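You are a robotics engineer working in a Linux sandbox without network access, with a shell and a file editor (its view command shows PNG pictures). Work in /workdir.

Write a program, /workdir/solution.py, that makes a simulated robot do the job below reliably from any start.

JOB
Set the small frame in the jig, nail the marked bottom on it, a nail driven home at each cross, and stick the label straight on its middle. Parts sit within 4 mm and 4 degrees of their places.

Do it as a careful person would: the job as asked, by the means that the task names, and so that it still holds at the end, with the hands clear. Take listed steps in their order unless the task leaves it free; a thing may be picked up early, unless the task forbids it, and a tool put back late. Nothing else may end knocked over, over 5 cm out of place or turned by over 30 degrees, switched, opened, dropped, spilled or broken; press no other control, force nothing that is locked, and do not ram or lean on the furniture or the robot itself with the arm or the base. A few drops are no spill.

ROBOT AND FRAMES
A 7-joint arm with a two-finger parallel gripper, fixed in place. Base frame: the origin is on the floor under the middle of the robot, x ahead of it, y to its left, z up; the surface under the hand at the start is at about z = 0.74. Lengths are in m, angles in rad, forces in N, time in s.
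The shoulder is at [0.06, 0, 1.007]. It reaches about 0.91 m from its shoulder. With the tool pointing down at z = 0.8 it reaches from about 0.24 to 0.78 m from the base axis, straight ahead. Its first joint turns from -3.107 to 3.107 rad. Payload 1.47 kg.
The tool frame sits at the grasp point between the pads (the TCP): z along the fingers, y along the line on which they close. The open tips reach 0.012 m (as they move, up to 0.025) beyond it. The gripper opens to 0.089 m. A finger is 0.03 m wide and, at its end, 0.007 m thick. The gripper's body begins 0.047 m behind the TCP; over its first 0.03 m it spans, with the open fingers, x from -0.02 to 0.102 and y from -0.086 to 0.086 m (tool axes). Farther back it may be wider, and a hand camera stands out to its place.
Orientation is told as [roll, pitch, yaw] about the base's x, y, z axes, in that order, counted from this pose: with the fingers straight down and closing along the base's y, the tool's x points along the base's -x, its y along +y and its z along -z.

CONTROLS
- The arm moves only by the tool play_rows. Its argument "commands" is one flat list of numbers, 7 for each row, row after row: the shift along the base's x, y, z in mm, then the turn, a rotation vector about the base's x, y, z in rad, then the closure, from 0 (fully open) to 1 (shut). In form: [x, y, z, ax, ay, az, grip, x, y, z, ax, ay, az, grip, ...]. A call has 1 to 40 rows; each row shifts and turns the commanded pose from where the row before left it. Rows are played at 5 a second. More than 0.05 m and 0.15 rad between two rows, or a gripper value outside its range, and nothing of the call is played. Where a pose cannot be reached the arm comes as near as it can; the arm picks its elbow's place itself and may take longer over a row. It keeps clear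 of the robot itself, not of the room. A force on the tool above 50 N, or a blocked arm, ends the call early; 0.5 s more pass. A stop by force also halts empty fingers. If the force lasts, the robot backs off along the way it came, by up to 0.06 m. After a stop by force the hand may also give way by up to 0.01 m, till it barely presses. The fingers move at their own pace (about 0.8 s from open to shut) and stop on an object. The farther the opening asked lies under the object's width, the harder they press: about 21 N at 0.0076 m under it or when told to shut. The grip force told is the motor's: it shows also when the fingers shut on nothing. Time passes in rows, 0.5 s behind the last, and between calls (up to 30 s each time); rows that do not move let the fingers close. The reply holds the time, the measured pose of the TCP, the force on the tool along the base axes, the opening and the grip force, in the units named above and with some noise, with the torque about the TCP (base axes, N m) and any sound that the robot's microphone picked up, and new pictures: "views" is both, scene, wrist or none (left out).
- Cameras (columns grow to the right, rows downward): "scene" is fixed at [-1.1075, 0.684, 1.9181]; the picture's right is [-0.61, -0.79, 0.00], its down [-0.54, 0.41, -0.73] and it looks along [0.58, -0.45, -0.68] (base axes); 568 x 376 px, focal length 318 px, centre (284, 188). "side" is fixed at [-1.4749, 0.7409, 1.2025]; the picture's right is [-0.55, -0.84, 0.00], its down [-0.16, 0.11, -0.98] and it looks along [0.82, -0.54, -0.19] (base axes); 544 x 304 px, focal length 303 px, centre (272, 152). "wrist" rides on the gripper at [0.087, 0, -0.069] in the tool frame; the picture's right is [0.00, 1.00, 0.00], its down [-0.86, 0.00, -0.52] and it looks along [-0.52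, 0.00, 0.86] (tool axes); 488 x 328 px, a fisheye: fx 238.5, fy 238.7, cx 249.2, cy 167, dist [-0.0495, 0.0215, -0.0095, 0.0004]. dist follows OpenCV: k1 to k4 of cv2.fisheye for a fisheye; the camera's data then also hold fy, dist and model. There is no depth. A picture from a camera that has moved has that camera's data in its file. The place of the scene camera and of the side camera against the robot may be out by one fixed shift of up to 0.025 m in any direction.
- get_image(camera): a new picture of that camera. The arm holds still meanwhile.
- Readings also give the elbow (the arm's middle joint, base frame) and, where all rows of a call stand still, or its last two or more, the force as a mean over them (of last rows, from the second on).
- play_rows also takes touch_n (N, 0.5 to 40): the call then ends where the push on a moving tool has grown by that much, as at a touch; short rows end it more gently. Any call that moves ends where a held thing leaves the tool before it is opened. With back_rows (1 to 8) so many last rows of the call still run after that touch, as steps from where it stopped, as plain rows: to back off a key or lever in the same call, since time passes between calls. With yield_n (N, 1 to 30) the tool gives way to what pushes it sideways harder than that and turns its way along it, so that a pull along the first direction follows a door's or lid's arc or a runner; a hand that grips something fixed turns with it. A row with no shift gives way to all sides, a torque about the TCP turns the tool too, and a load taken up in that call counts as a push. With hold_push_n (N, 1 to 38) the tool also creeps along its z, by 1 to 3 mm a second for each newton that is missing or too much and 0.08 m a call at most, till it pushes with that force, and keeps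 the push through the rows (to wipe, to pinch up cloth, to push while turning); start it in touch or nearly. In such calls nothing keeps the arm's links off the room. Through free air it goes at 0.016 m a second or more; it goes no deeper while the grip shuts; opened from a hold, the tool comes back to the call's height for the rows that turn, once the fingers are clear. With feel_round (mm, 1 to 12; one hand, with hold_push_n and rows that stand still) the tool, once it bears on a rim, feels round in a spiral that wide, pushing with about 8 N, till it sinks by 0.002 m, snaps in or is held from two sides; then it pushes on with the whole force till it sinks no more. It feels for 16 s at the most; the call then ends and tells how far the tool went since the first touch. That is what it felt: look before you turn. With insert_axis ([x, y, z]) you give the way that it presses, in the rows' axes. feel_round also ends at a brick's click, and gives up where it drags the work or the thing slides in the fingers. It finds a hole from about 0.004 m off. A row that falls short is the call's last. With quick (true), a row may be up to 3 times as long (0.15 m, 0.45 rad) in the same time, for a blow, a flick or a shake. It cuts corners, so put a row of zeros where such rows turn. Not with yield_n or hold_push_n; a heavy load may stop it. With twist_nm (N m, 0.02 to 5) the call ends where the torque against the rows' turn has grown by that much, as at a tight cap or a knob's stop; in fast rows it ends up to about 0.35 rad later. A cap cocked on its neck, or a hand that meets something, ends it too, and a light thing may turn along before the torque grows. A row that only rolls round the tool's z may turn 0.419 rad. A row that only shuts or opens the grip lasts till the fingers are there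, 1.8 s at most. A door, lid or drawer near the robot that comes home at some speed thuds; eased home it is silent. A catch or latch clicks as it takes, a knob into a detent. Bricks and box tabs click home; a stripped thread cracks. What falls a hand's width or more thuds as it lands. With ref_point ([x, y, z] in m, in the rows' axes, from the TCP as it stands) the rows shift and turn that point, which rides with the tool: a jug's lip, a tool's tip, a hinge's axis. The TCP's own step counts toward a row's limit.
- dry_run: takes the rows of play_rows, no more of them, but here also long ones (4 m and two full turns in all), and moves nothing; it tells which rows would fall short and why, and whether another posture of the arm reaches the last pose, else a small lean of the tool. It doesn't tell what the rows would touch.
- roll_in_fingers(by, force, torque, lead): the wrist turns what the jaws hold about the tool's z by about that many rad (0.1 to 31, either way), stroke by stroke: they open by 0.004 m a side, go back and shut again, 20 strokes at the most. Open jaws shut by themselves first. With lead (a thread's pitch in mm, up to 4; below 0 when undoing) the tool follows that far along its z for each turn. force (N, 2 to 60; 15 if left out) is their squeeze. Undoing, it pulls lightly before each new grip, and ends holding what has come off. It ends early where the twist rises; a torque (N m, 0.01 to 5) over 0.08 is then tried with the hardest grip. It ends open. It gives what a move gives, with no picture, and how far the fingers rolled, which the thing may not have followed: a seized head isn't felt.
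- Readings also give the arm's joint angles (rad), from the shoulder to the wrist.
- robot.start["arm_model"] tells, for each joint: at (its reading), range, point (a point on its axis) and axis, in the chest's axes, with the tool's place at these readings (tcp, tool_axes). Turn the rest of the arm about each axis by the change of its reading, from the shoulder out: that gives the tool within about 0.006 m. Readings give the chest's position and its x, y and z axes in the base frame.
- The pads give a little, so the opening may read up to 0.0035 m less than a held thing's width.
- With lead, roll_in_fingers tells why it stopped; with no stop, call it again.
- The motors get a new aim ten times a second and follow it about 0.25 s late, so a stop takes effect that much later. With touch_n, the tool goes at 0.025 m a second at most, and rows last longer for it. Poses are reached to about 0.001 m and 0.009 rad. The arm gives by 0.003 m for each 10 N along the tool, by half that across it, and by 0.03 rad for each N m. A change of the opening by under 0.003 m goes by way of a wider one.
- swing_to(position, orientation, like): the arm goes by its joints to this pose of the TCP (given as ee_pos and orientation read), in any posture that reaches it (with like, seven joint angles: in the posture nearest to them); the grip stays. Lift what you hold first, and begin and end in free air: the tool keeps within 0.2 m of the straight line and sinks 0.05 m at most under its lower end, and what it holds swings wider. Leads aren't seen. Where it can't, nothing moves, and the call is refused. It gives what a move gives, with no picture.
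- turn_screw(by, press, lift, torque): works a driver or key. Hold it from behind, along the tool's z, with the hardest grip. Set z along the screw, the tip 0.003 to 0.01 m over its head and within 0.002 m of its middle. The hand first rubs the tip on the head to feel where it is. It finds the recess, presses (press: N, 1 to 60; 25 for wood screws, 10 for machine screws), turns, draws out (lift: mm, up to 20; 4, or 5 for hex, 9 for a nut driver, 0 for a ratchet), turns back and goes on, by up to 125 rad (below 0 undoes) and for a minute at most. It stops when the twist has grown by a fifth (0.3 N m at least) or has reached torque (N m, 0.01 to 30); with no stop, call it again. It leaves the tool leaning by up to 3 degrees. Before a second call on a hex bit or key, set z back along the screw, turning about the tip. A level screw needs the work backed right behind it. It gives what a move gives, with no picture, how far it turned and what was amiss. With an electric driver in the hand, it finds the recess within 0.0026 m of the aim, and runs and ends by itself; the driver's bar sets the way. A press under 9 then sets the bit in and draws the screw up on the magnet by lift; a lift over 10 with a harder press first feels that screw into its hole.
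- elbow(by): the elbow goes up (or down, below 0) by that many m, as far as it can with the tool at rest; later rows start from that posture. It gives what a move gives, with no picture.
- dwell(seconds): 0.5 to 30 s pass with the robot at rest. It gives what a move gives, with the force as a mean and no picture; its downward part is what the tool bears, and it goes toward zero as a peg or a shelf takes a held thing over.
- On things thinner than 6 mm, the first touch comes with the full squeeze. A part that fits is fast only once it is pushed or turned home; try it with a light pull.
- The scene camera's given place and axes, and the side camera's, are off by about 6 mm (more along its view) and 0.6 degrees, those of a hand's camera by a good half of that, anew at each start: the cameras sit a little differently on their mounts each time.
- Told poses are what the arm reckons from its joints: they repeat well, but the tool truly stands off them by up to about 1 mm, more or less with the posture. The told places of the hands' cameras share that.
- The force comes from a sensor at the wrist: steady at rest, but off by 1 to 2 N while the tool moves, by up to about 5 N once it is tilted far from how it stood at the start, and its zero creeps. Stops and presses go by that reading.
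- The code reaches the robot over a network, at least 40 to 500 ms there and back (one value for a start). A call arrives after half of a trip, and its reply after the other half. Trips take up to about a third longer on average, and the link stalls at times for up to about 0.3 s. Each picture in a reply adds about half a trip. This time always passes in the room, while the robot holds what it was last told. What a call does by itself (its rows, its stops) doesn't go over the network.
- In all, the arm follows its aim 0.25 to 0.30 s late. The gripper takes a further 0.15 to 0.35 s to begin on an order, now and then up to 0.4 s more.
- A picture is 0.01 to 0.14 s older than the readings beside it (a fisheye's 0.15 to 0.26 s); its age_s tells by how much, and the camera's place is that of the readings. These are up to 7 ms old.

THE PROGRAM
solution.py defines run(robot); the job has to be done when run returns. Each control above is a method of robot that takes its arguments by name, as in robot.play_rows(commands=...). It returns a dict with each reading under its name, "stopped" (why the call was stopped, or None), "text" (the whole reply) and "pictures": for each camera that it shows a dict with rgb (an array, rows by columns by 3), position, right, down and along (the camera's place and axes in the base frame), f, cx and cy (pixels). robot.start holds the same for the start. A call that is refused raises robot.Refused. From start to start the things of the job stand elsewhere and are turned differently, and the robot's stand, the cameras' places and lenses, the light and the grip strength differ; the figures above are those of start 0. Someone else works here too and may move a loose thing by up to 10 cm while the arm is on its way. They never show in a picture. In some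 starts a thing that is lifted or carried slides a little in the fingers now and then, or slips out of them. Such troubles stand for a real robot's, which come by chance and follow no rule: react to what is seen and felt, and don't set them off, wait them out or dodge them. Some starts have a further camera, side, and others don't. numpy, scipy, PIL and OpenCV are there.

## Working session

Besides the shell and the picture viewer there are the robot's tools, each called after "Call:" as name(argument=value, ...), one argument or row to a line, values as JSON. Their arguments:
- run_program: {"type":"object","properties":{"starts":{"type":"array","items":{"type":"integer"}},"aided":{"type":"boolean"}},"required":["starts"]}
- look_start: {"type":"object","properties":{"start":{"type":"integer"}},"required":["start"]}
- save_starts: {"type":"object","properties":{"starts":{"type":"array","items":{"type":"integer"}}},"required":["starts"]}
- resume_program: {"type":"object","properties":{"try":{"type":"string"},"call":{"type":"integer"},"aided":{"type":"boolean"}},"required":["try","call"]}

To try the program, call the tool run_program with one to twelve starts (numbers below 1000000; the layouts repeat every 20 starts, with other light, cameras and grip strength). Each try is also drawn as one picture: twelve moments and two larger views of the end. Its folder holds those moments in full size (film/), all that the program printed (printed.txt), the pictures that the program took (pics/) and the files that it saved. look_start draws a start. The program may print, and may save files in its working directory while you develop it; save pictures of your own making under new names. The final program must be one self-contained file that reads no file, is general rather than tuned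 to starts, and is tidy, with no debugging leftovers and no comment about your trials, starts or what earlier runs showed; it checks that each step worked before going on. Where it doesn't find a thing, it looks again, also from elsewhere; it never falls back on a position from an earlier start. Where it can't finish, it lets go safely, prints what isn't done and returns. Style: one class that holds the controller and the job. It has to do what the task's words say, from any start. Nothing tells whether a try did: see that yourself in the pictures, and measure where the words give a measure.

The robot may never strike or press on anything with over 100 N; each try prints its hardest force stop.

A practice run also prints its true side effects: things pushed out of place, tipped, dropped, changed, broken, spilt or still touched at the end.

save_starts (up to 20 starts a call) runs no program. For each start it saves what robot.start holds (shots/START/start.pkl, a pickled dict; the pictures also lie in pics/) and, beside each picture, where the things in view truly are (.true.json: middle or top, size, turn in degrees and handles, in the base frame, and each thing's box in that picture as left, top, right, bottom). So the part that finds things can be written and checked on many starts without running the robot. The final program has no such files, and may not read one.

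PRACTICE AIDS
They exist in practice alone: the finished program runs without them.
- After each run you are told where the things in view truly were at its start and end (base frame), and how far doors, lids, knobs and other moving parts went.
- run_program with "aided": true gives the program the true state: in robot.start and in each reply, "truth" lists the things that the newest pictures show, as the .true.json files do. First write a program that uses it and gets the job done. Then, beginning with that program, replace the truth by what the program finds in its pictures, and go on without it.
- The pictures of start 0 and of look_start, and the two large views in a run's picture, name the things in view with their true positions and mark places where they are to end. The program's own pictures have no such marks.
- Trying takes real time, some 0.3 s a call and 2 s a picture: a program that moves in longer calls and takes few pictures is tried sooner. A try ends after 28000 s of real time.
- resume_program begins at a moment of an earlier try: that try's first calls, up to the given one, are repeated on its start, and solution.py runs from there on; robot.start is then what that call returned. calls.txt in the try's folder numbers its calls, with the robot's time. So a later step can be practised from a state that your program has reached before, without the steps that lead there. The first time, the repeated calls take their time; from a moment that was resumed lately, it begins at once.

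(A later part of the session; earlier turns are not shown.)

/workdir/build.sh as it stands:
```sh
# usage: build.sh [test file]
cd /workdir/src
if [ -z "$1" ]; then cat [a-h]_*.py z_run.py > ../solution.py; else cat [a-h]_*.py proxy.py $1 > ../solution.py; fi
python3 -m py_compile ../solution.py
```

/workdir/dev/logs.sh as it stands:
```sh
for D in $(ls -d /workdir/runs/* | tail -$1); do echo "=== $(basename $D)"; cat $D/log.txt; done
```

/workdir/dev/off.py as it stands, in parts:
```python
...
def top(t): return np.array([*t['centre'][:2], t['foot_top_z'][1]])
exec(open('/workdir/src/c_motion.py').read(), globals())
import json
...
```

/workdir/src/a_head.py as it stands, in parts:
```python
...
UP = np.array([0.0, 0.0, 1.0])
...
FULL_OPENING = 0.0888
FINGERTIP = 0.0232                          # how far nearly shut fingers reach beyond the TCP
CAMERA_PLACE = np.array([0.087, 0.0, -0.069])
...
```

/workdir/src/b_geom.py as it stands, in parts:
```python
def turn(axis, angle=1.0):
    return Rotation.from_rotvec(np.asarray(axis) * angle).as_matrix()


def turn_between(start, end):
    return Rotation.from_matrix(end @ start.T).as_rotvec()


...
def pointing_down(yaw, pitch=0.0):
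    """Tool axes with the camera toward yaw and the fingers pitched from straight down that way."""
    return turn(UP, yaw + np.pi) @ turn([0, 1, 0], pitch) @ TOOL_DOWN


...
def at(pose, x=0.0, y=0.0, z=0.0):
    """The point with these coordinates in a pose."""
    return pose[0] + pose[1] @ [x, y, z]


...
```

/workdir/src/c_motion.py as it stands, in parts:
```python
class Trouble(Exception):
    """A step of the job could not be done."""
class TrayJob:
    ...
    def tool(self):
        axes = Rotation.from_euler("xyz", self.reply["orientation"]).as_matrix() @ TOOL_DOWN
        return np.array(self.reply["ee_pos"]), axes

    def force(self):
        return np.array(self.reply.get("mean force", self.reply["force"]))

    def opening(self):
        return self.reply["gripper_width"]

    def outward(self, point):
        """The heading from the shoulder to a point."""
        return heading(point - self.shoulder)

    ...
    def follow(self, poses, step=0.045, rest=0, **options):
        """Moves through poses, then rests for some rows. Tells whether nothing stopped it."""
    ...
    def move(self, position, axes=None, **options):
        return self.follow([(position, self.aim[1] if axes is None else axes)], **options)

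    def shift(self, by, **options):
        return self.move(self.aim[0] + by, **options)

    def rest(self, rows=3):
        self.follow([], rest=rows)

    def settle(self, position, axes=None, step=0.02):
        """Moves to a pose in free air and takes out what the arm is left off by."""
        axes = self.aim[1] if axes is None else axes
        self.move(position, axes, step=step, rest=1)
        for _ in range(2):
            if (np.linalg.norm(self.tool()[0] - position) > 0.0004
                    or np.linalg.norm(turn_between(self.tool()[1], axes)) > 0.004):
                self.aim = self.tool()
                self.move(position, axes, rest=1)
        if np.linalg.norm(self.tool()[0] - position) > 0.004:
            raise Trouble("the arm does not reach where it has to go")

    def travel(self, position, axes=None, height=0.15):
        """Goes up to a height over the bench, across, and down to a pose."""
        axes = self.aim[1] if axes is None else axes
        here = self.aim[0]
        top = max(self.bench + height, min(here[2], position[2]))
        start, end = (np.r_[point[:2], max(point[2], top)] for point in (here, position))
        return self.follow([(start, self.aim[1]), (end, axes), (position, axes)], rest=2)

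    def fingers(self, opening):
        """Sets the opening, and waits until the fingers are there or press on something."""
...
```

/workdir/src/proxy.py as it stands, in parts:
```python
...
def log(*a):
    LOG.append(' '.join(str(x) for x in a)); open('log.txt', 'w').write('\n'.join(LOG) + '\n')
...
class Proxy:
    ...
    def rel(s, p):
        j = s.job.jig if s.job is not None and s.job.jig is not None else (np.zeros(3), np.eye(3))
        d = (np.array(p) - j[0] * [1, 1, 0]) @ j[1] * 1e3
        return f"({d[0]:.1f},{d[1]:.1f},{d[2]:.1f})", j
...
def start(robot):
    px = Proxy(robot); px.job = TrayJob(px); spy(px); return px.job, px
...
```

View /tmp/a.png

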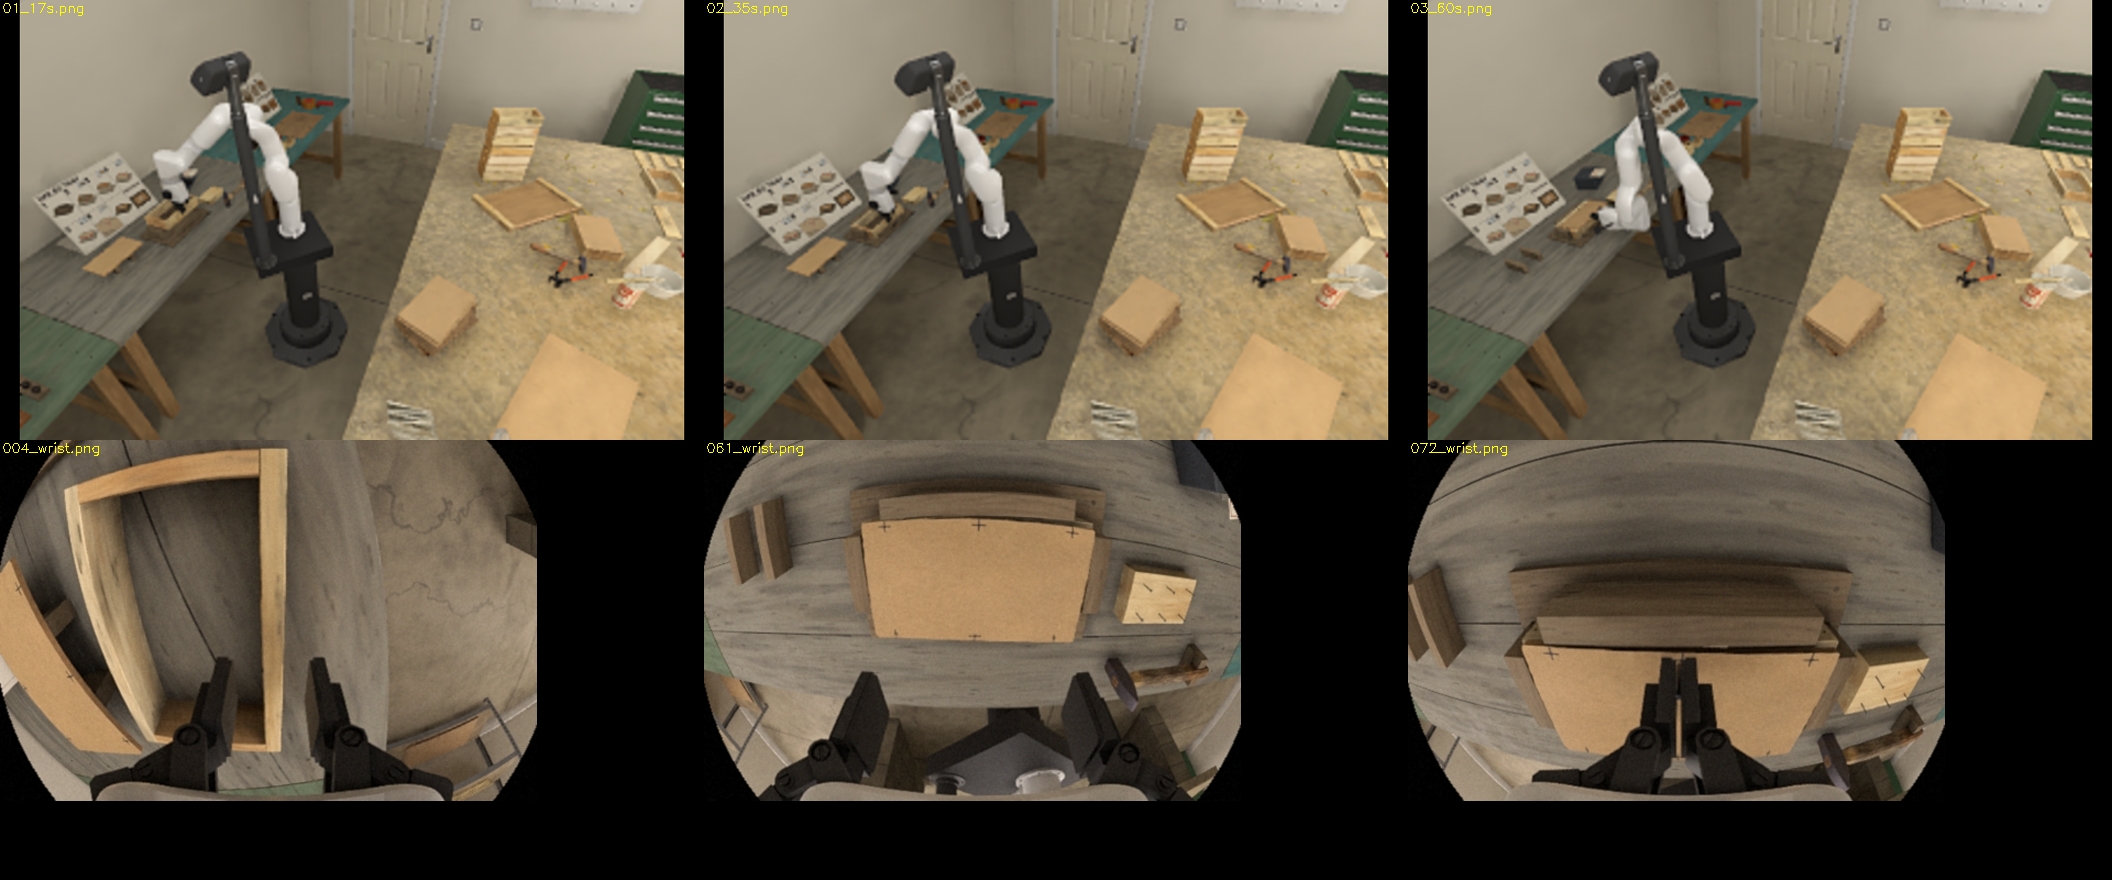

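```bash
cd /workdir; cat >> src/proxy.py <<'EOF'
def layout0(job):
    R = turn(UP, np.radians(-45)); job.jig = (np.array([0.154, 0.748, 0.752]) + R @ [0.2995, -0.0603, 0], R)
    job.closure = max(0, 1 - job.opening() / FULL_OPENING)
def true_nail(job, near, within_=0.03):
    ts = [t for t in job.reply.get('truth', []) if 'nail' in t['name'] and np.linalg.norm((np.array(t['centre']) - near)[:2]) < within_]
    return min(ts, key=lambda t: np.linalg.norm((np.array(t['centre']) - near)[:2])) if ts else None
EOF
cat > src/t_stand.py <<'EOF'
def run(robot):
    job, px = start(robot); layout0(job); J = job.jig
    for n, (i, j) in enumerate([(0, 1), (1, 1), (-1, 1), (0, -1)]):
        L = 0.012
        N = at(J, 0.2453 + 0.042 * i, -0.025 + 0.02 * j, 0.0346 + FINGERTIP - L)
        C = at(J, 0.082 * i, 0.0015 + 0.04 * j, 0.052 + 0.0256 + FINGERTIP - L)
        R = pointing_down(job.outward(N))
        job.fingers(0.012)
        for a in ((np.pi / 2, 0) if n else (0,)):
            R = pointing_down(job.outward(N) + a)
            job.travel(N + UP * 0.025, R, height=0.1); job.settle(N, R); job.fingers(0); job.follow([], rest=2, views='wrist')
            if a: job.fingers(0.012)
        job.shift(UP * 0.015, step=0.01, rest=2, views='wrist')
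        R = pointing_down(job.outward(C))
        job.travel(C + UP * 0.01, R, height=0.12); job.follow([], rest=2, views='wrist')
        job.move(C - UP * 0.004, step=0.001, touch_n=2); job.shift(-UP * 0.002, rest=3, views='wrist')
        job.closure = 1 - 0.008 / FULL_OPENING
        for k in range(3): job.follow([], rest=2, views='wrist')
        job.fingers(0.02); job.shift(UP * 0.04, rest=2, views='wrist'); log(true_nail(job, C))
EOF
bash build.sh t_stand.py
```

```text
(no output)
```

Call:
resume_program(
  try="026_start260",
  call=48,
  aided=true,
)

```text
start 260: the program ran to its end; ended at 228 s after 105 calls; force stops 0; side effects: none; picture: runs/055_start260/film.png
truly, at the start (base frame, m): small frame middle [0.034, 0.636, 0.763], turned -62.0 degrees; marked bottom middle [0.154, 0.748, 0.788], turned -45.0 degrees; paper label middle [0.655, 0.373, 0.816], turned -27.0 degrees; peen hammer middle [0.436, 0.17, 0.788], turned -45.0 degrees
truly, at the end (base frame, m): small frame middle [0.324, 0.495, 0.775], turned -45.0 degrees; marked bottom middle [0.325, 0.495, 0.801], turned -45.0 degrees; wire nail middle [0.291, 0.457, 0.805], turned -26.0 degrees; wire nail middle [0.292, 0.569, 0.805], turned -29.0 degrees; wire nail middle [0.347, 0.513, 0.805], turned -25.0 degrees; wire nail middle [0.404, 0.457, 0.805], turned -33.0 degrees; paper label middle [0.655, 0.373, 0.816], turned -27.0 degrees; peen hammer middle [0.436, 0.17, 0.788], turned -45.0 degrees; leaflet middle [0.48, 0.782, 0.873], turned -48.0 degrees; label feeder middle [0.679, 0.42, 0.777], turned -27.0 degrees
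```

```bash
cd /workdir; bash dev/logs.sh 1 | grep -E " n\(|name|None" | cut -c1-200
```

```text
8  t89 T(245.3,-4.7,812.5) F(0.1,0.0,-0.1) w3.1 g17 n(245.7,-4.0,789.0)t2z0.776
9  t91 T(0.4,42.0,850.8) F(-0.0,0.1,0.0) w3.1 g17 n(1.0,42.6,829.0)t2z0.816
10  t92 T(0.5,42.0,850.9) F(0.0,0.1,0.0) w3.1 g17 n(1.0,42.6,829.0)t2z0.816
11  t96 T(0.5,42.6,838.7) F(0.1,-0.1,0.2) w3.1 g17 q[ 1.    0.57  0.07  1.63 -0.05  0.94  0.03] stopped in row 15: the force on the tool changed by as much as was asked; the commanded pose now lies on
12  t97 T(0.4,42.7,838.6) F(0.2,0.5,2.5) w3.1 g17 n(0.3,43.3,817.0)t2z0.804
13  t99 T(0.3,41.9,836.8) F(0.1,0.2,0.6) w8.2 g0 n(3.1,30.6,805.0)t88z0.803
14  t100 T(0.3,41.8,836.7) F(0.1,0.2,-0.1) w8.2 g0 n(3.1,30.6,805.0)t88z0.803
15  t101 T(0.4,41.8,836.7) F(0.1,0.1,-0.1) w8.2 g0 n(3.1,30.6,805.0)t88z0.803
16  t102 T(0.3,41.8,836.7) F(0.1,0.0,-0.0) w19.9 g0 n(3.1,30.6,805.0)t88z0.803
17  t103 T(0.3,41.8,836.7) F(0.1,0.0,0.0) w19.9 g0 n(3.1,30.6,805.0)t88z0.803
{'name': 'wire nail', 'centre': [0.347, 0.513, 0.805], 'size': [0.004, 0.004, 0.026], 'yaw': -25.0, 'tilt': 88, 'foot_top_z': [0.803, 0.808]}
37  t130 T(287.6,-4.4,813.0) F(0.1,-0.3,0.1) w3.1 g17 n(288.1,-4.0,789.0)t4z0.776
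38  t133 T(82.1,41.4,851.3) F(0.1,-0.1,0.0) w3.1 g17 n(82.3,41.9,827.0)t3z0.814
39  t134 T(82.2,41.5,850.6) F(0.1,-0.1,0.0) w3.1 g17 n(82.3,41.9,827.0)t3z0.814
40  t137 T(82.1,41.9,840.9) F(0.3,-0.1,0.6) w3.1 g17 q[ 0.9   0.51  0.03  1.72 -0.01  0.91  0.02] stopped in row 13: the force on the tool changed by as much as was asked; the commanded pose now lies 
41  t138 T(82.0,42.3,840.8) F(0.2,-1.1,3.2) w3.1 g16 n(81.6,42.6,817.0)t3z0.804
42  t140 T(81.8,41.4,838.9) F(0.1,-0.3,0.9) w8.2 g0 n(83.0,31.3,805.0)t88z0.802
43  t141 T(81.9,41.3,838.8) F(0.0,-0.2,0.2) w8.2 g0 n(83.0,31.3,805.0)t88z0.802
44  t142 T(81.9,41.3,838.8) F(0.0,-0.2,0.2) w8.2 g0 n(83.0,31.3,805.0)t88z0.802
45  t143 T(81.9,41.3,838.8) F(0.0,-0.2,0.1) w19.9 g0 n(83.0,31.3,805.0)t88z0.802
46  t144 T(81.9,41.3,838.8) F(-0.0,-0.2,0.1) w19.9 g0 n(83.0,31.3,805.0)t88z0.802
{'name': 'wire nail', 'centre': [0.404, 0.457, 0.805], 'size': [0.004, 0.004, 0.026], 'yaw': -33.0, 'tilt': 88, 'foot_top_z': [0.802, 0.808]}
66  t170 T(202.8,-5.0,813.0) F(-0.0,-0.2,0.1) w3.1 g17 n(204.0,-4.8,790.0)t2z0.777
67  t174 T(-82.1,41.2,850.8) F(-0.2,0.1,0.0) w3.1 g17 n(-81.7,41.9,829.0)t1z0.816
68  t174 T(-82.1,41.1,850.8) F(-0.1,-0.0,-0.0) w3.1 g17 n(-81.7,41.9,829.0)t1z0.816
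69  t179 T(-82.1,41.6,838.2) F(-0.1,-0.1,1.0) w3.1 g16 q[ 1.09  0.67  0.13  1.48 -0.1   1.01  0.06] stopped in row 15: the force on the tool changed by as much as was asked; the commanded pose now lie
70  t180 T(-82.2,41.8,838.1) F(0.2,-0.7,3.1) w3.1 g17 n(-81.7,41.9,817.0)t1z0.804
71  t182 T(-82.3,41.1,836.1) F(-0.1,-0.1,0.9) w8.2 g0 n(-75.3,31.3,805.0)t88z0.803
72  t182 T(-82.3,40.9,836.0) F(-0.1,-0.1,0.0) w8.2 g0 n(-75.3,31.3,805.0)t88z0.803
73  t184 T(-82.3,40.9,836.1) F(-0.0,-0.2,-0.0) w8.2 g0 n(-75.3,31.3,805.0)t88z0.803
74  t185 T(-82.2,41.0,836.1) F(-0.1,-0.1,-0.1) w19.9 g0 n(-75.3,31.3,805.0)t88z0.803
75  t186 T(-82.2,41.0,836.1) F(-0.1,-0.0,0.0) w19.9 g0 n(-75.3,31.3,805.0)t88z0.803
{'name': 'wire nail', 'centre': [0.292, 0.569, 0.805], 'size': [0.004, 0.004, 0.026], 'yaw': -29.0, 'tilt': 88, 'foot_top_z': [0.803, 0.808]}
95  t212 T(245.1,-44.9,812.6) F(-0.1,-0.2,-0.1) w3.1 g17 n(245.7,-45.1,789.0)t4z0.776
96  t215 T(-0.3,-38.0,850.3) F(-0.2,0.2,-0.1) w3.1 g17 n(0.3,-37.3,829.0)t4z0.816
97  t216 T(-0.1,-38.0,850.3) F(-0.1,0.1,-0.0) w3.1 g17 n(0.3,-37.3,829.0)t4z0.816
98  t220 T(-0.1,-38.0,838.3) F(-0.0,0.1,0.3) w3.1 g17 q[ 0.91  0.34  0.21  2.   -0.09  0.81  0.07] stopped in row 15: the force on the tool changed by as much as was asked; the commanded pose now lies
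99  t221 T(-0.3,-37.7,838.2) F(0.3,-1.0,3.4) w3.1 g17 n(0.3,-37.3,817.0)t3z0.804
100  t222 T(-0.1,-37.4,836.4) F(-0.1,-0.2,0.8) w8.2 g0 n(3.1,-48.6,805.0)t90z0.802
101  t224 T(-0.0,-37.5,836.4) F(-0.2,-0.1,-0.1) w8.2 g0 n(3.1,-48.6,805.0)t90z0.802
102  t224 T(-0.0,-37.5,836.4) F(-0.2,-0.1,-0.2) w8.2 g0 n(3.1,-48.6,805.0)t90z0.802
103  t226 T(-0.0,-37.5,836.4) F(-0.1,-0.1,-0.1) w19.9 g0 n(3.1,-48.6,805.0)t90z0.802
104  t227 T(-0.0,-37.5,836.4) F(-0.0,-0.0,-0.1) w19.9 g0 n(3.1,-48.6,805.0)t90z0.802
{'name': 'wire nail', 'centre': [0.291, 0.457, 0.805], 'size': [0.004, 0.004, 0.026], 'yaw': -26.0, 'tilt': 90, 'foot_top_z': [0.802, 0.807]}
```

```bash
cd /workdir; cat > src/t_slip.py <<'EOF'
def run(robot):
    job, px = start(robot); layout0(job); J = job.jig; out = []
    for n, ((i, j), pitch, dz) in enumerate([((0, 1), 0, 0.0003), ((1, 1), 0, 0.00015), ((-1, 1), 0.3, 0.0003)]):
        L = 0.015
        N = at(J, 0.2453 + 0.042 * i, -0.025 + 0.02 * j, 0.0346)
        C = at(J, 0.082 * i, 0.0015 + 0.0545 * j, 0.052 + 0.0256)
        R = pointing_down(job.outward(N), pitch); job.fingers(0.012); d = FINGERTIP - L + 0.004 * pitch / 0.3
        job.travel(N - R[:, 2] * d + UP * 0.025, R, height=0.1); job.settle(N - R[:, 2] * d, R); job.fingers(0)
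        job.shift(UP * 0.015, step=0.01)
        R = pointing_down(job.outward(C), pitch); P = C - R[:, 2] * d
        job.travel(P + UP * 0.01, R, height=0.12); job.settle(P + UP * 0.002)
        xy = job.tool()[0]; s = ''
        for k in range(130):
            e = (xy - job.tool()[0]) * [1, 1, 0]; F = job.force()[2]
            job.shift(0.7 * e - UP * (dz if F > 7 else 0.001), rest=2)
            Lh = (C[2] - (job.tool()[0] + R[:, 2] * FINGERTIP)[2]) / np.cos(pitch)
            s += f" {Lh*1e3:.1f}:{job.force()[2]:.1f}"
            if Lh > 0.024 - 0.012 * pitch or job.force()[2] > 14: break
        job.follow([], rest=2, views='wrist')
        out.append(f"RES {pitch} {s} {true_nail(job, C)['foot_top_z']} g{job.reply['finger_force']}")
        job.fingers(0.02); job.aim = job.tool(); job.shift(UP * 0.04)
    for o in out: log(o)
EOF
bash build.sh t_slip.py
```

```text
(no output)
```

Call:
resume_program(
  try="026_start260",
  call=48,
  aided=true,
)

```text
start 260: the program crashed; ended at 148 s after 55 calls; force stops 0; side effects: nj bottom is still touched; picture: runs/056_start260/film.png
truly, at the start (base frame, m): small frame middle [0.034, 0.636, 0.763], turned -62.0 degrees; marked bottom middle [0.154, 0.748, 0.788], turned -45.0 degrees; paper label middle [0.655, 0.373, 0.816], turned -27.0 degrees; peen hammer middle [0.436, 0.17, 0.788], turned -45.0 degrees
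truly, at the end (base frame, m): small frame middle [0.324, 0.495, 0.775], turned -45.0 degrees; marked bottom middle [0.325, 0.495, 0.801], turned -45.0 degrees; wire nail middle [0.435, 0.318, 0.774], turned -45.0 degrees; wire nail middle [0.465, 0.288, 0.774], turned -45.0 degrees; wire nail middle [0.495, 0.258, 0.774], turned -45.0 degrees; wire nail middle [0.464, 0.346, 0.774], turned -45.0 degrees; wire nail middle [0.494, 0.316, 0.771], turned 19.0 degrees; wire nail middle [0.523, 0.287, 0.774], turned -45.0 degrees; paper label middle [0.655, 0.373, 0.816], turned -27.0 degrees; leaflet middle [0.48, 0.782, 0.873], turned -48.0 degrees; peen hammer middle [0.436, 0.17, 0.788], turned -45.0 degrees; label feeder middle [0.679, 0.42, 0.777], turned -27.0 degrees
Traceback (most recent call last):
  File "solution.py", line 536, in run
    out.append(f"RES {pitch} {s} {true_nail(job, C)['foot_top_z']} g{job.reply['finger_force']}")
                                  ~~~~~~~~~~~~~~~~~^^^^^^^^^^^^^^
TypeError: 'NoneType' object is not subscriptable
```

```bash
cd /workdir; bash dev/logs.sh 1 | grep RES
```

```text
(no output)
```

```bash
cd /workdir; bash dev/logs.sh 1 | head -12 | cut -c1-220
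```

```text
=== 056_start260
1  t79 T(-0.3,-0.1,950.3) F(-0.1,0.1,-0.0) w11.7 g0
2  t80 T(-0.3,-0.1,950.3) F(-0.0,0.1,-0.0) w11.7 g0
3  t83 T(246.0,-4.4,819.4) F(0.1,0.3,-0.3) w11.7 g0
4  t84 T(246.0,-4.7,795.8) F(0.3,0.8,2.4) w11.7 g0
5  t85 T(245.9,-4.5,795.8) F(1.3,-0.6,4.6) w11.7 g0
6  t86 T(245.8,-4.6,795.8) F(1.4,0.1,5.4) w11.7 g0
7  t92 T(244.1,-4.9,795.4) F(-0.2,0.3,5.1) w3.1 g7
8  t93 T(244.1,-4.9,795.4) F(-0.2,0.4,5.0) w3.1 g6
9  t94 T(244.1,-4.9,795.4) F(-0.2,0.3,5.0) w3.1 g7
10  t94 T(244.1,-4.9,795.4) F(-0.2,0.3,5.0) w3.1 g6
11  t96 T(244.1,-4.9,795.4) F(-0.2,0.3,4.9) w3.1 g6
```

```bash
cd /workdir; bash dev/logs.sh 1 | sed -n 13,20p | cut -c1-220; sed -n 48,62p runs/056_start260/calls.txt | cut -c1-200; sed -n 3,9p runs/055_start260/log.txt
```

```text
12  t96 T(244.1,-4.9,795.4) F(-0.2,0.3,5.0) w3.1 g7
13  t98 T(244.0,-5.6,806.4) F(0.1,0.1,-0.1) w3.1 g7
14  t99 T(114.6,24.2,857.1) F(-3.1,-0.3,0.2) w0.0 g16 q[ 0.88  0.42 -0.01  1.81  0.01  0.92  0.01] stopped in row 7: the held thing left the tool; the commanded pose is now the measured one
15  t102 T(7.0,55.8,839.9) F(0.1,-0.2,0.1) w0.0 g16
16  t102 T(0.2,56.5,839.3) F(0.1,0.1,0.0) w0.0 g16
17  t103 T(-0.3,55.4,840.4) F(0.2,0.1,0.0) w0.0 g16
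18  t105 T(0.0,55.5,839.2) F(0.2,0.0,-0.2) w0.0 g16
19  t106 T(-0.0,55.7,838.3) F(0.2,0.1,-0.1) w0.0 g16
48 77.8 s get_image
49 79.4 s play_rows
50 80.3 s play_rows
51 82.9 s play_rows
52 84.1 s play_rows
53 85.1 s play_rows
54 86.0 s play_rows
55 91.6 s play_rows
56 92.6 s play_rows
57 93.6 s play_rows
58 94.5 s play_rows
59 95.5 s play_rows
60 96.5 s play_rows
61 97.5 s play_rows
62 99.3 s play_rows
3  t83 T(245.8,-4.7,822.5) F(0.1,0.3,-0.3) w11.7 g0
4  t84 T(245.4,-5.0,797.6) F(0.1,0.4,0.0) w11.7 g0
5  t85 T(245.4,-5.0,797.6) F(0.0,0.1,0.0) w3.1 g16
6  t86 T(245.4,-5.0,797.6) F(0.1,0.0,0.1) w3.1 g17
7  t87 T(245.4,-5.0,797.6) F(0.1,0.0,0.1) w3.1 g17
8  t89 T(245.3,-4.7,812.5) F(0.1,0.0,-0.1) w3.1 g17 n(245.7,-4.0,789.0)t2z0.776
9  t91 T(0.4,42.0,850.8) F(-0.0,0.1,0.0) w3.1 g17 n(1.0,42.6,829.0)t2z0.816
```

```bash
cd /workdir; cat > src/t_x.py <<'EOF'
def run(robot):
    job, px = start(robot); layout0(job); J = job.jig; out = []
    N = at(J, 0.2453, -0.005, 0.0346); R = pointing_down(job.outward(N))
    def nl():
        t = true_nail(job, N); log('    ', t and (px.rel(t['centre'])[0], t['tilt'], t['foot_top_z']))
    for w, dy in ((0.0, 0.02), (0.012, 0.0), (0.02, 0.0)):
        job.fingers(w); P = N + J[1][:, 0] * dy
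        job.travel(P + UP * 0.03, R, height=0.1); job.settle(P + UP * 0.013)
        job.shift(-UP * 0.010, step=0.0005, touch_n=1.5); job.follow([], rest=2, views='wrist'); nl()
        job.shift(UP * 0.03)
    job.fingers(0); P = at(J, 0, 0, 0.052)
    job.travel(P + UP * 0.03, R, height=0.1); job.shift(-UP * 0.010, step=0.0005, touch_n=1.5); job.rest(2)
EOF
bash build.sh t_x.py
```

```text
(no output)
```

Call:
resume_program(
  try="026_start260",
  call=48,
  aided=true,
)

```text
start 260: the program ran to its end; ended at 122 s after 32 calls; force stops 0; side effects: nj bottom is still touched; picture: runs/057_start260/film.png
truly, at the start (base frame, m): small frame middle [0.034, 0.636, 0.763], turned -62.0 degrees; marked bottom middle [0.154, 0.748, 0.788], turned -45.0 degrees; paper label middle [0.655, 0.373, 0.816], turned -27.0 degrees; peen hammer middle [0.436, 0.17, 0.788], turned -45.0 degrees
truly, at the end (base frame, m): small frame middle [0.324, 0.495, 0.775], turned -45.0 degrees; marked bottom middle [0.325, 0.495, 0.801], turned -45.0 degrees; wire nail middle [0.435, 0.318, 0.774], turned -45.0 degrees; wire nail middle [0.465, 0.288, 0.774], turned -45.0 degrees; wire nail middle [0.495, 0.258, 0.774], turned -45.0 degrees; wire nail middle [0.464, 0.346, 0.774], turned -45.0 degrees; wire nail middle [0.493, 0.316, 0.774], turned -45.0 degrees; paper label middle [0.655, 0.373, 0.816], turned -27.0 degrees; peen hammer middle [0.436, 0.17, 0.788], turned -45.0 degrees; leaflet middle [0.48, 0.782, 0.873], turned -48.0 degrees; label feeder middle [0.679, 0.42, 0.777], turned -27.0 degrees
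```

```bash
cd /workdir; bash dev/logs.sh 1 | cut -c1-120
```

```text
=== 057_start260
1  t80 T(-0.4,-0.1,950.3) F(-0.1,0.1,-0.0) w0.0 g14
2  t80 T(-0.3,-0.2,950.3) F(-0.0,0.1,-0.0) w0.0 g14
3  t83 T(265.5,-5.4,815.6) F(0.3,0.3,-0.5) w0.0 g14
4  t84 T(265.8,-5.2,798.8) F(0.1,0.1,-0.4) w0.0 g14
5  t85 T(264.6,-5.1,799.8) F(-0.0,0.3,-0.1) w0.0 g13
6  t86 T(265.8,-5.2,799.6) F(0.1,-0.1,-0.2) w0.0 g14
7  t89 T(265.6,-4.9,795.1) F(0.4,0.2,0.2) w0.0 g14 q[ 0.73  0.47 -0.14  1.94  0.09  0.74 -0.09] stopped in row 11: the f
8  t90 T(265.6,-4.9,795.1) F(0.2,0.2,0.1) w0.0 g14
     ('(245.7,-5.5,774.0)', 2, [0.761, 0.787])
9  t91 T(265.3,-5.1,824.5) F(0.1,0.1,-0.4) w0.0 g13
10  t92 T(265.1,-4.8,825.5) F(0.1,0.0,0.0) w12.1 g0
11  t93 T(265.1,-4.8,825.5) F(0.1,0.1,-0.0) w12.1 g0
12  t94 T(245.5,-5.4,816.6) F(0.1,0.2,-0.2) w12.1 g0
13  t95 T(245.8,-4.5,799.4) F(0.4,-0.1,-0.3) w12.1 g0
14  t96 T(244.6,-4.8,799.4) F(0.1,-0.1,-0.1) w12.1 g0
15  t97 T(245.4,-5.2,800.0) F(0.0,0.0,-0.3) w12.1 g0
16  t100 T(245.4,-5.5,795.9) F(0.2,-0.2,0.1) w12.1 g0 q[ 0.75  0.46 -0.12  1.96  0.07  0.73 -0.04] stopped in row 10: th
17  t101 T(245.4,-5.3,795.9) F(0.1,-0.1,0.1) w12.1 g0
     ('(245.7,-5.5,774.0)', 2, [0.761, 0.787])
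18  t102 T(245.0,-5.9,825.5) F(0.1,-0.1,-0.1) w12.1 g0
19  t103 T(245.8,-5.3,825.7) F(0.0,0.0,0.0) w19.9 g0
20  t104 T(245.8,-5.2,825.7) F(0.1,0.0,-0.0) w19.9 g0
21  t105 T(245.8,-5.2,817.0) F(-0.0,0.2,-0.3) w19.9 g0
22  t106 T(245.5,-4.5,799.6) F(0.1,0.3,-0.1) w19.9 g0
23  t107 T(245.5,-5.9,799.5) F(0.1,0.0,0.0) w19.9 g0
24  t108 T(245.4,-4.8,799.5) F(0.1,-0.1,-0.1) w19.9 g0
25  t111 T(245.5,-3.9,795.9) F(0.1,0.0,0.4) w19.9 g0 q[ 0.73  0.46 -0.11  1.96  0.08  0.73 -0.05] stopped in row 11: the
26  t112 T(245.5,-3.8,795.9) F(0.1,-0.1,0.1) w19.9 g0
     ('(245.7,-5.5,774.0)', 2, [0.761, 0.787])
27  t113 T(245.3,-4.2,825.9) F(0.0,-0.1,-0.2) w19.9 g0
28  t114 T(245.1,-3.9,826.3) F(0.1,-0.0,-0.1) w0.0 g16
29  t115 T(245.1,-3.9,826.3) F(0.1,-0.1,-0.1) w0.0 g17
30  t118 T(-1.2,-1.0,834.1) F(0.2,0.0,0.0) w0.0 g16
31  t121 T(-0.7,-0.7,829.1) F(0.1,-0.3,0.6) w0.0 g17 q[ 1.07  0.45  0.02  1.85 -0.02  0.83  0.47] stopped in row 13: the
32  t122 T(-0.8,-0.7,829.1) F(0.1,-0.1,0.3) w0.0 g17
```

```bash
cd /workdir; python3 - <<'EOF'
s=open('src/c_motion.py').read()
i=s.index('    def settle('); j=s.index('    def travel(')
s=s[:i]+'''    def settle(self, position, axes=None, step=0.02):
        """Moves to a pose in free air and takes out what the arm is left off by."""
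        axes = self.aim[1] if axes is None else axes
        self.move(position, axes, step=step, rest=2)
        if (np.linalg.norm(self.tool()[0] - position) > 0.0012
                or np.linalg.norm(turn_between(self.tool()[1], axes)) > 0.012):
            self.aim = self.tool()
            self.move(position, axes, rest=2)
        if np.linalg.norm(self.tool()[0] - position) > 0.004:
            raise Trouble("the arm does not reach where it has to go")

'''+s[j:]
open('src/c_motion.py','w').write(s)
EOF
sed -i 's/L = 0.015/L = 0.012/' src/t_slip.py; bash build.sh t_slip.py
```

```text
(no output)
```

Call:
resume_program(
  try="026_start260",
  call=48,
  aided=true,
)

```text
start 260: the program ran to its end; ended at 375 s after 241 calls; force stops 0; side effects: none; picture: runs/058_start260/film.png
truly, at the start (base frame, m): small frame middle [0.034, 0.636, 0.763], turned -62.0 degrees; marked bottom middle [0.154, 0.748, 0.788], turned -45.0 degrees; paper label middle [0.655, 0.373, 0.816], turned -27.0 degrees; peen hammer middle [0.436, 0.17, 0.788], turned -45.0 degrees
truly, at the end (base frame, m): small frame middle [0.324, 0.495, 0.775], turned -45.0 degrees; marked bottom middle [0.324, 0.495, 0.801], turned -45.0 degrees; wire nail middle [0.465, 0.288, 0.774], turned -45.0 degrees; wire nail middle [0.3, 0.58, 0.805], turned -28.0 degrees; wire nail middle [0.36, 0.523, 0.805], turned -18.0 degrees; wire nail middle [0.417, 0.468, 0.805], turned -34.0 degrees; paper label middle [0.655, 0.373, 0.816], turned -27.0 degrees; leaflet middle [0.48, 0.782, 0.873], turned -48.0 degrees; peen hammer middle [0.436, 0.17, 0.788], turned -45.0 degrees; label feeder middle [0.679, 0.42, 0.777], turned -27.0 degrees
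```

```bash
cd /workdir; bash dev/logs.sh 1 | grep RES
```

```text
RES 0  11.5:-0.1 12.0:0.6 12.1:2.1 12.1:3.7 12.1:4.5 12.2:5.8 12.3:6.9 12.4:8.1 12.4:8.1 12.4:8.1 13.2:8.3 13.2:8.3 14.1:8.3 14.4:8.0 14.6:8.1 14.6:8.1 15.5:8.3 15.6:8.0 15.6:7.9 15.6:7.9 16.2:8.4 16.2:8.5 16.3:8.5 17.5:8.4 17.5:8.4 17.7:8.2 17.7:8.2 18.8:8.5 18.8:8.6 19.0:8.3 19.2:8.5 19.2:8.2 19.9:8.8 19.9:8.9 19.9:8.9 21.1:8.4 21.2:8.5 21.2:8.4 21.2:8.4 22.4:9.0 22.4:9.1 22.4:9.1 23.7:8.3 23.7:9.9 23.7:10.9 23.7:11.2 23.7:11.2 23.7:12.7 23.7:12.7 23.7:12.7 23.5:13.9 23.5:12.9 23.5:12.9 23.5:12.3 23.5:13.8 23.5:13.2 23.5:12.9 23.5:14.4 [0.804, 0.83] g16.9
RES 0  14.3:0.1 15.4:0.1 15.5:1.8 15.6:4.0 15.7:4.7 15.8:6.1 15.8:7.6 15.8:7.6 15.8:7.5 15.8:7.4 15.8:7.3 16.0:7.2 16.0:7.8 16.1:7.7 16.1:7.6 16.1:7.8 16.1:7.8 16.1:7.7 16.9:8.1 16.9:7.9 16.9:7.9 17.2:7.2 17.2:7.2 17.2:8.4 17.2:8.2 17.2:8.1 17.2:8.0 17.2:8.0 17.8:7.1 17.8:7.8 17.8:7.8 17.9:7.8 18.8:7.0 18.7:8.0 18.7:7.9 18.7:7.8 19.8:8.0 19.9:7.8 19.9:7.8 20.0:7.9 20.0:7.8 20.0:7.8 20.0:7.8 20.0:7.7 20.0:7.6 20.9:7.1 21.0:8.4 21.5:7.5 21.5:7.1 21.5:7.0 21.5:6.9 22.0:7.5 22.1:7.4 22.9:7.5 23.0:7.3 22.8:7.4 23.6:7.5 23.7:6.3 23.7:7.8 23.7:7.9 23.7:7.9 23.7:7.9 23.7:7.9 23.7:7.9 23.7:6.8 23.7:8.4 23.7:8.4 23.7:8.4 23.7:10.0 23.7:10.0 23.7:10.0 23.7:10.1 23.7:10.1 23.7:10.0 23.7:9.2 23.7:9.1 23.7:9.1 23.7:9.2 23.7:10.6 23.7:10.7 23.7:10.7 23.7:10.7 23.7:10.7 23.7:10.7 23.7:11.8 23.7:11.8 23.7:11.7 23.7:11.7 23.7:12.5 23.7:12.5 23.7:12.5 23.7:12.5 23.7:12.6 23.7:12.6 23.7:12.6 23.7:12.5 23.7:12.6 23.7:12.6 23.7:14.2 [0.803, 0.829] g16.3
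RES 0.3  9.4:-0.3 10.5:-0.3 11.5:-0.3 12.5:-0.4 12.9:0.7 13.3:1.7 14.3:2.6 15.2:2.7 15.6:3.1 17.8:2.9 18.8:3.0 19.6:2.9 20.0:3.4 20.0:4.9 20.0:6.5 20.0:7.7 20.0:8.0 20.0:8.1 20.0:8.3 20.0:8.6 20.0:8.6 20.0:8.6 20.0:10.0 20.1:10.0 20.1:10.0 20.1:9.2 20.1:10.6 20.1:10.6 20.1:10.6 20.1:12.0 20.1:12.0 20.1:12.0 20.1:12.7 20.1:12.7 20.1:12.7 20.1:12.8 20.1:14.1 [0.804, 0.83] g5.9
```

```bash
cd /workdir; for d in runs/0[0-5]*; do f=$d/log.txt; [ -f $f ] || f=$d/printed.txt; cat $d/log.txt $d/printed.txt 2>/dev/null | grep -oE "w[0-9]+\.[0-9] g[0-9.]+" | awk -v d=$(basename $d) '{w=substr($1,2)+0; g=substr($2,2)+0; if(g>2){k=int(w+0.5); if(k>13)k=13; if(!(k in lo)||g<lo[k])lo[k]=g; if(g>hi[k])hi[k]=g}} END{s=d; for(k=0;k<=13;k++) if(k in hi) s=s" w"k":"lo[k]"-"hi[k]; if(length(s)>30) print s}'; done | cut -c1-170 | tail -50
```

```text
006_start0 w0:17.2-17.3 w6:20.2-20.6 w12:20.2-21.1
010_start0 w0:14.5-15 w3:18-18.3 w13:20.2-21.8
011_start0 w0:14.7-17.4 w3:17.5-18.3 w4:17.6-18.5
013_start0 w3:17.3-18.6 w4:17.9-18.4
014_start0 w0:15.5-15.9 w3:17.8-18.4
015_start0 w0:17-17.3 w3:17.5-18.1
016_start0 w0:15.2-17.6 w3:17.5-17.5 w4:17.4-18.7
017_start0 w3:17.3-18.5 w4:17.3-18.6
018_start0 w3:17.5-18.4 w4:17.6-18.9
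019_start0 w3:17.3-18.6 w4:17.5-18.4
020_start0 w3:17.4-18.6 w4:17.4-18.6
021_start100 w3:18.1-19.2 w4:18.8-19.4
021_start120 w3:24.7-25.3 w4:24.4-25.7
021_start20 w3:24.7-24.8 w4:24.5-25.9
021_start40 w3:20.3-21.5 w4:19.9-21.4
021_start60 w3:24.8-25.5 w4:23.9-25.3
021_start80 w3:24.1-24.4 w4:24.3-25.3
022_start0 w3:17.3-18.3 w4:18.1-18.4 w5:18.9-18.9
022_start100 w0:17.6-17.6 w3:18.3-19.2 w4:19.6-19.6
022_start20 w3:24.2-24.6 w4:25.5-25.5
024_start20 w3:24.3-25.3 w4:24.8-25.1
027_start20 w0:21.3-23.4 w3:24.2-25.5 w4:25-25
030_start260 w3:16.2-17.5 w4:16.6-17.6
031_start260 w3:16.5-17.4 w4:16.2-17.8
032_start260 w3:16.5-17.9 w4:16.4-17.9
033_start260 w3:16.3-17.4 w4:16.7-17.5
034_start260 w3:16-17.7 w4:17-17
037_start260 w3:8.2-17.6 w4:16.9-18
038_start260 w0:13.7-14.8 w2:15.6-16.6 w3:17-17 w4:16.7-16.7
039_start20 w0:22-23 w3:24.2-25.5 w4:25.1-25.1
044_start20 w0:23.6-24.1 w1:24.4-24.6 w2:25-25
046_start20 w0:23.4-23.8 w1:23.1-24
047_start20 w0:23.3-24.4 w1:23.5-24.2
048_start20 w0:23-24.1 w1:23.5-24
```

```bash
cd /workdir; sed -i 's/^FINGERTIP = 0.0232 /FINGERTIP = 0.0252 /' src/a_head.py; cat > src/t_slip.py <<'EOF'
def run(robot):
    job, px = start(robot); layout0(job); J = job.jig; out = []
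    for n, ((i, j), L) in enumerate([((0, 1), 0.0006), ((1, 1), 0.0012), ((-1, 1), 0.0018), ((0, -1), 0.0002)]):
        N = at(J, 0.2453 + 0.042 * i, -0.025 + 0.02 * j, 0.0346)
        C = at(J, 0.082 * i, 0.0015 + 0.05 * j, 0.052 + 0.0256)
        R = pointing_down(job.outward(N)); job.fingers(0.012); d = FINGERTIP - L
        job.travel(N - R[:, 2] * d + UP * 0.025, R, height=0.1); job.settle(N - R[:, 2] * d, R); job.fingers(0)
        s = f"grip L{(N[2]+FINGERTIP-job.tool()[0][2])*1e3:.1f} w{job.opening()*1e3:.1f} g{job.reply['finger_force']} "
        job.shift(UP * 0.015, step=0.005)
        R = pointing_down(job.outward(C)); P = C - R[:, 2] * d
        job.travel(P + UP * 0.01, R, height=0.12); job.settle(P + UP * 0.002); job.follow([], rest=2, views='wrist')
        t = true_nail(job, C)
        if t is None or job.opening() < 0.001: out.append('RES lost ' + s); continue
        xy = job.tool()[0]; s += f"tilt{t['tilt']}"
        for k in range(40):
            e = (xy - job.tool()[0]) * [1, 1, 0]; F = job.force()[2]
            job.shift(0.7 * e - UP * (0.0004 if F > 6 else 0.001), rest=2)
            Lh = (C[2] - (job.tool()[0] + R[:, 2] * FINGERTIP)[2])
            s += f" {Lh*1e3:.1f}:{job.force()[2]:.1f}"
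            if Lh > 0.006 or job.force()[2] > 14: break
        job.follow([], rest=2, views='wrist'); t = true_nail(job, C)
        out.append(f"RES {s} {t and t['foot_top_z']} w{job.opening()*1e3:.1f} g{job.reply['finger_force']}")
        job.fingers(0.02); job.aim = job.tool(); job.shift(UP * 0.04)
    for o in out: log(o)
EOF
bash build.sh t_slip.py
```

```text
(no output)
```

Call:
resume_program(
  try="026_start260",
  call=48,
  aided=true,
)

```text
start 260: the program ran to its end; ended at 165 s after 64 calls; force stops 0; side effects: none; picture: runs/059_start260/film.png
truly, at the start (base frame, m): small frame middle [0.034, 0.636, 0.763], turned -62.0 degrees; marked bottom middle [0.154, 0.748, 0.788], turned -45.0 degrees; paper label middle [0.655, 0.373, 0.816], turned -27.0 degrees; peen hammer middle [0.436, 0.17, 0.788], turned -45.0 degrees
truly, at the end (base frame, m): small frame middle [0.324, 0.495, 0.775], turned -45.0 degrees; marked bottom middle [0.325, 0.495, 0.801], turned -45.0 degrees; wire nail middle [0.435, 0.318, 0.774], turned -45.0 degrees; wire nail middle [0.465, 0.288, 0.774], turned -45.0 degrees; wire nail middle [0.495, 0.258, 0.774], turned -45.0 degrees; wire nail middle [0.301, 0.576, 0.805], turned 6.0 degrees; wire nail middle [0.493, 0.316, 0.774], turned -45.0 degrees; wire nail middle [0.523, 0.287, 0.774], turned -45.0 degrees; paper label middle [0.655, 0.373, 0.816], turned -27.0 degrees; peen hammer middle [0.436, 0.17, 0.788], turned -45.0 degrees; leaflet middle [0.48, 0.782, 0.873], turned -48.0 degrees; label feeder middle [0.679, 0.42, 0.777], turned -27.0 degrees
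```

```bash
cd /workdir; bash dev/logs.sh 1 | grep RES
```

```text
RES lost grip L0.0 w0.0 g14.1 
RES lost grip L-0.1 w0.0 g14.1 
RES grip L2.1 w3.5 g17.1 tilt3 0.4:-0.0 1.5:0.0 2.0:0.9 2.1:3.4 2.3:4.4 2.3:5.4 2.4:5.3 2.5:6.8 2.6:7.8 2.6:7.8 2.6:7.8 2.9:8.8 4.0:8.0 4.5:7.3 4.6:8.0 4.7:8.0 5.1:8.6 5.8:8.3 6.0:8.0 [0.804, 0.83] w3.5 g17.5
RES lost grip L-0.2 w0.0 g14.3 
```

```bash
cd /workdir; cat >> src/proxy.py <<'EOF'
def fine(job, p, tol=0.00025):
    job.move(p, rest=2)
    for k in range(12):
        e = p - job.tool()[0]
        if abs(e[2]) < tol and np.linalg.norm(e) < 0.0012: break
        job.shift(e * 0.8, rest=1)
    job.aim = (p, job.aim[1])
EOF
sed -i 's/job.settle(N - R\[:, 2\] \* d, R); job.fingers(0)/fine(job, N - R[:, 2] * d); job.fingers(0)/; s/\[((0, 1), 0.0006), ((1, 1), 0.0012), ((-1, 1), 0.0018), ((0, -1), 0.0002)\]/[((0, 1), 0.0007), ((1, 1), 0.0011), ((-1, 1), 0.0015), ((0, -1), 0.0009)]/' src/t_slip.py; bash build.sh t_slip.py
```

```text
(no output)
```

Call:
resume_program(
  try="026_start260",
  call=48,
  aided=true,
)

```text
start 260: the program ran to its end; ended at 136 s after 41 calls; force stops 0; side effects: none; picture: runs/060_start260/film.png
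truly, at the start (base frame, m): small frame middle [0.034, 0.636, 0.763], turned -62.0 degrees; marked bottom middle [0.154, 0.748, 0.788], turned -45.0 degrees; paper label middle [0.655, 0.373, 0.816], turned -27.0 degrees; peen hammer middle [0.436, 0.17, 0.788], turned -45.0 degrees
truly, at the end (base frame, m): small frame middle [0.324, 0.495, 0.775], turned -45.0 degrees; marked bottom middle [0.325, 0.495, 0.801], turned -45.0 degrees; wire nail middle [0.435, 0.318, 0.774], turned -45.0 degrees; wire nail middle [0.465, 0.288, 0.774], turned -45.0 degrees; wire nail middle [0.495, 0.258, 0.774], turned -45.0 degrees; wire nail middle [0.464, 0.346, 0.774], turned -45.0 degrees; wire nail middle [0.493, 0.316, 0.774], turned -45.0 degrees; wire nail middle [0.523, 0.287, 0.774], turned -45.0 degrees; paper label middle [0.655, 0.373, 0.816], turned -27.0 degrees; peen hammer middle [0.436, 0.17, 0.788], turned -45.0 degrees; leaflet middle [0.48, 0.782, 0.873], turned -48.0 degrees; label feeder middle [0.679, 0.42, 0.777], turned -27.0 degrees
```

```bash
cd /workdir; bash dev/logs.sh 1 | grep RES;  bash dev/logs.sh 1 | sed -n 3,14p | cut -c1-80
```

```text
RES lost grip L-0.1 w0.0 g14.1 
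RES lost grip L0.0 w0.0 g13.9 
RES lost grip L0.0 w0.0 g14.3 
RES lost grip L-0.2 w0.0 g14.0 
2  t80 T(-0.3,-0.1,950.3) F(-0.0,0.1,-0.0) w11.7 g0
3  t83 T(245.5,-4.6,835.8) F(0.1,0.1,-0.2) w11.7 g0
4 fine t84 T(245.8,-5.1,810.9) F(0.0,0.4,-0.6) w11.7 g0
5  t85 T(245.8,-4.3,811.9) F(0.1,0.1,1.1) w0.0 g14
6  t86 T(245.8,-4.5,811.9) F(0.1,0.5,2.5) w0.0 g14
7  t87 T(245.7,-5.2,815.7) F(0.1,0.2,0.0) w0.0 g16 q[ 0.75  0.42 -0.13  1.96  0.
8  t90 T(-0.3,51.5,864.1) F(-0.2,0.2,-0.1) w0.0 g16
9  t91 T(-0.5,51.5,856.4) F(-0.0,0.1,-0.1) w0.0 g16
10  t92 T(-0.5,51.5,856.5) F(0.1,0.0,0.0) w0.0 g17
11  t93 T(-0.5,51.5,856.5) F(0.1,0.1,-0.1) w12.1 g0
12  t94 T(-0.5,51.5,856.5) F(0.1,0.0,-0.1) w12.1 g0
13  t97 T(287.3,-5.2,836.2) F(0.0,0.1,-0.2) w12.1 g0
```

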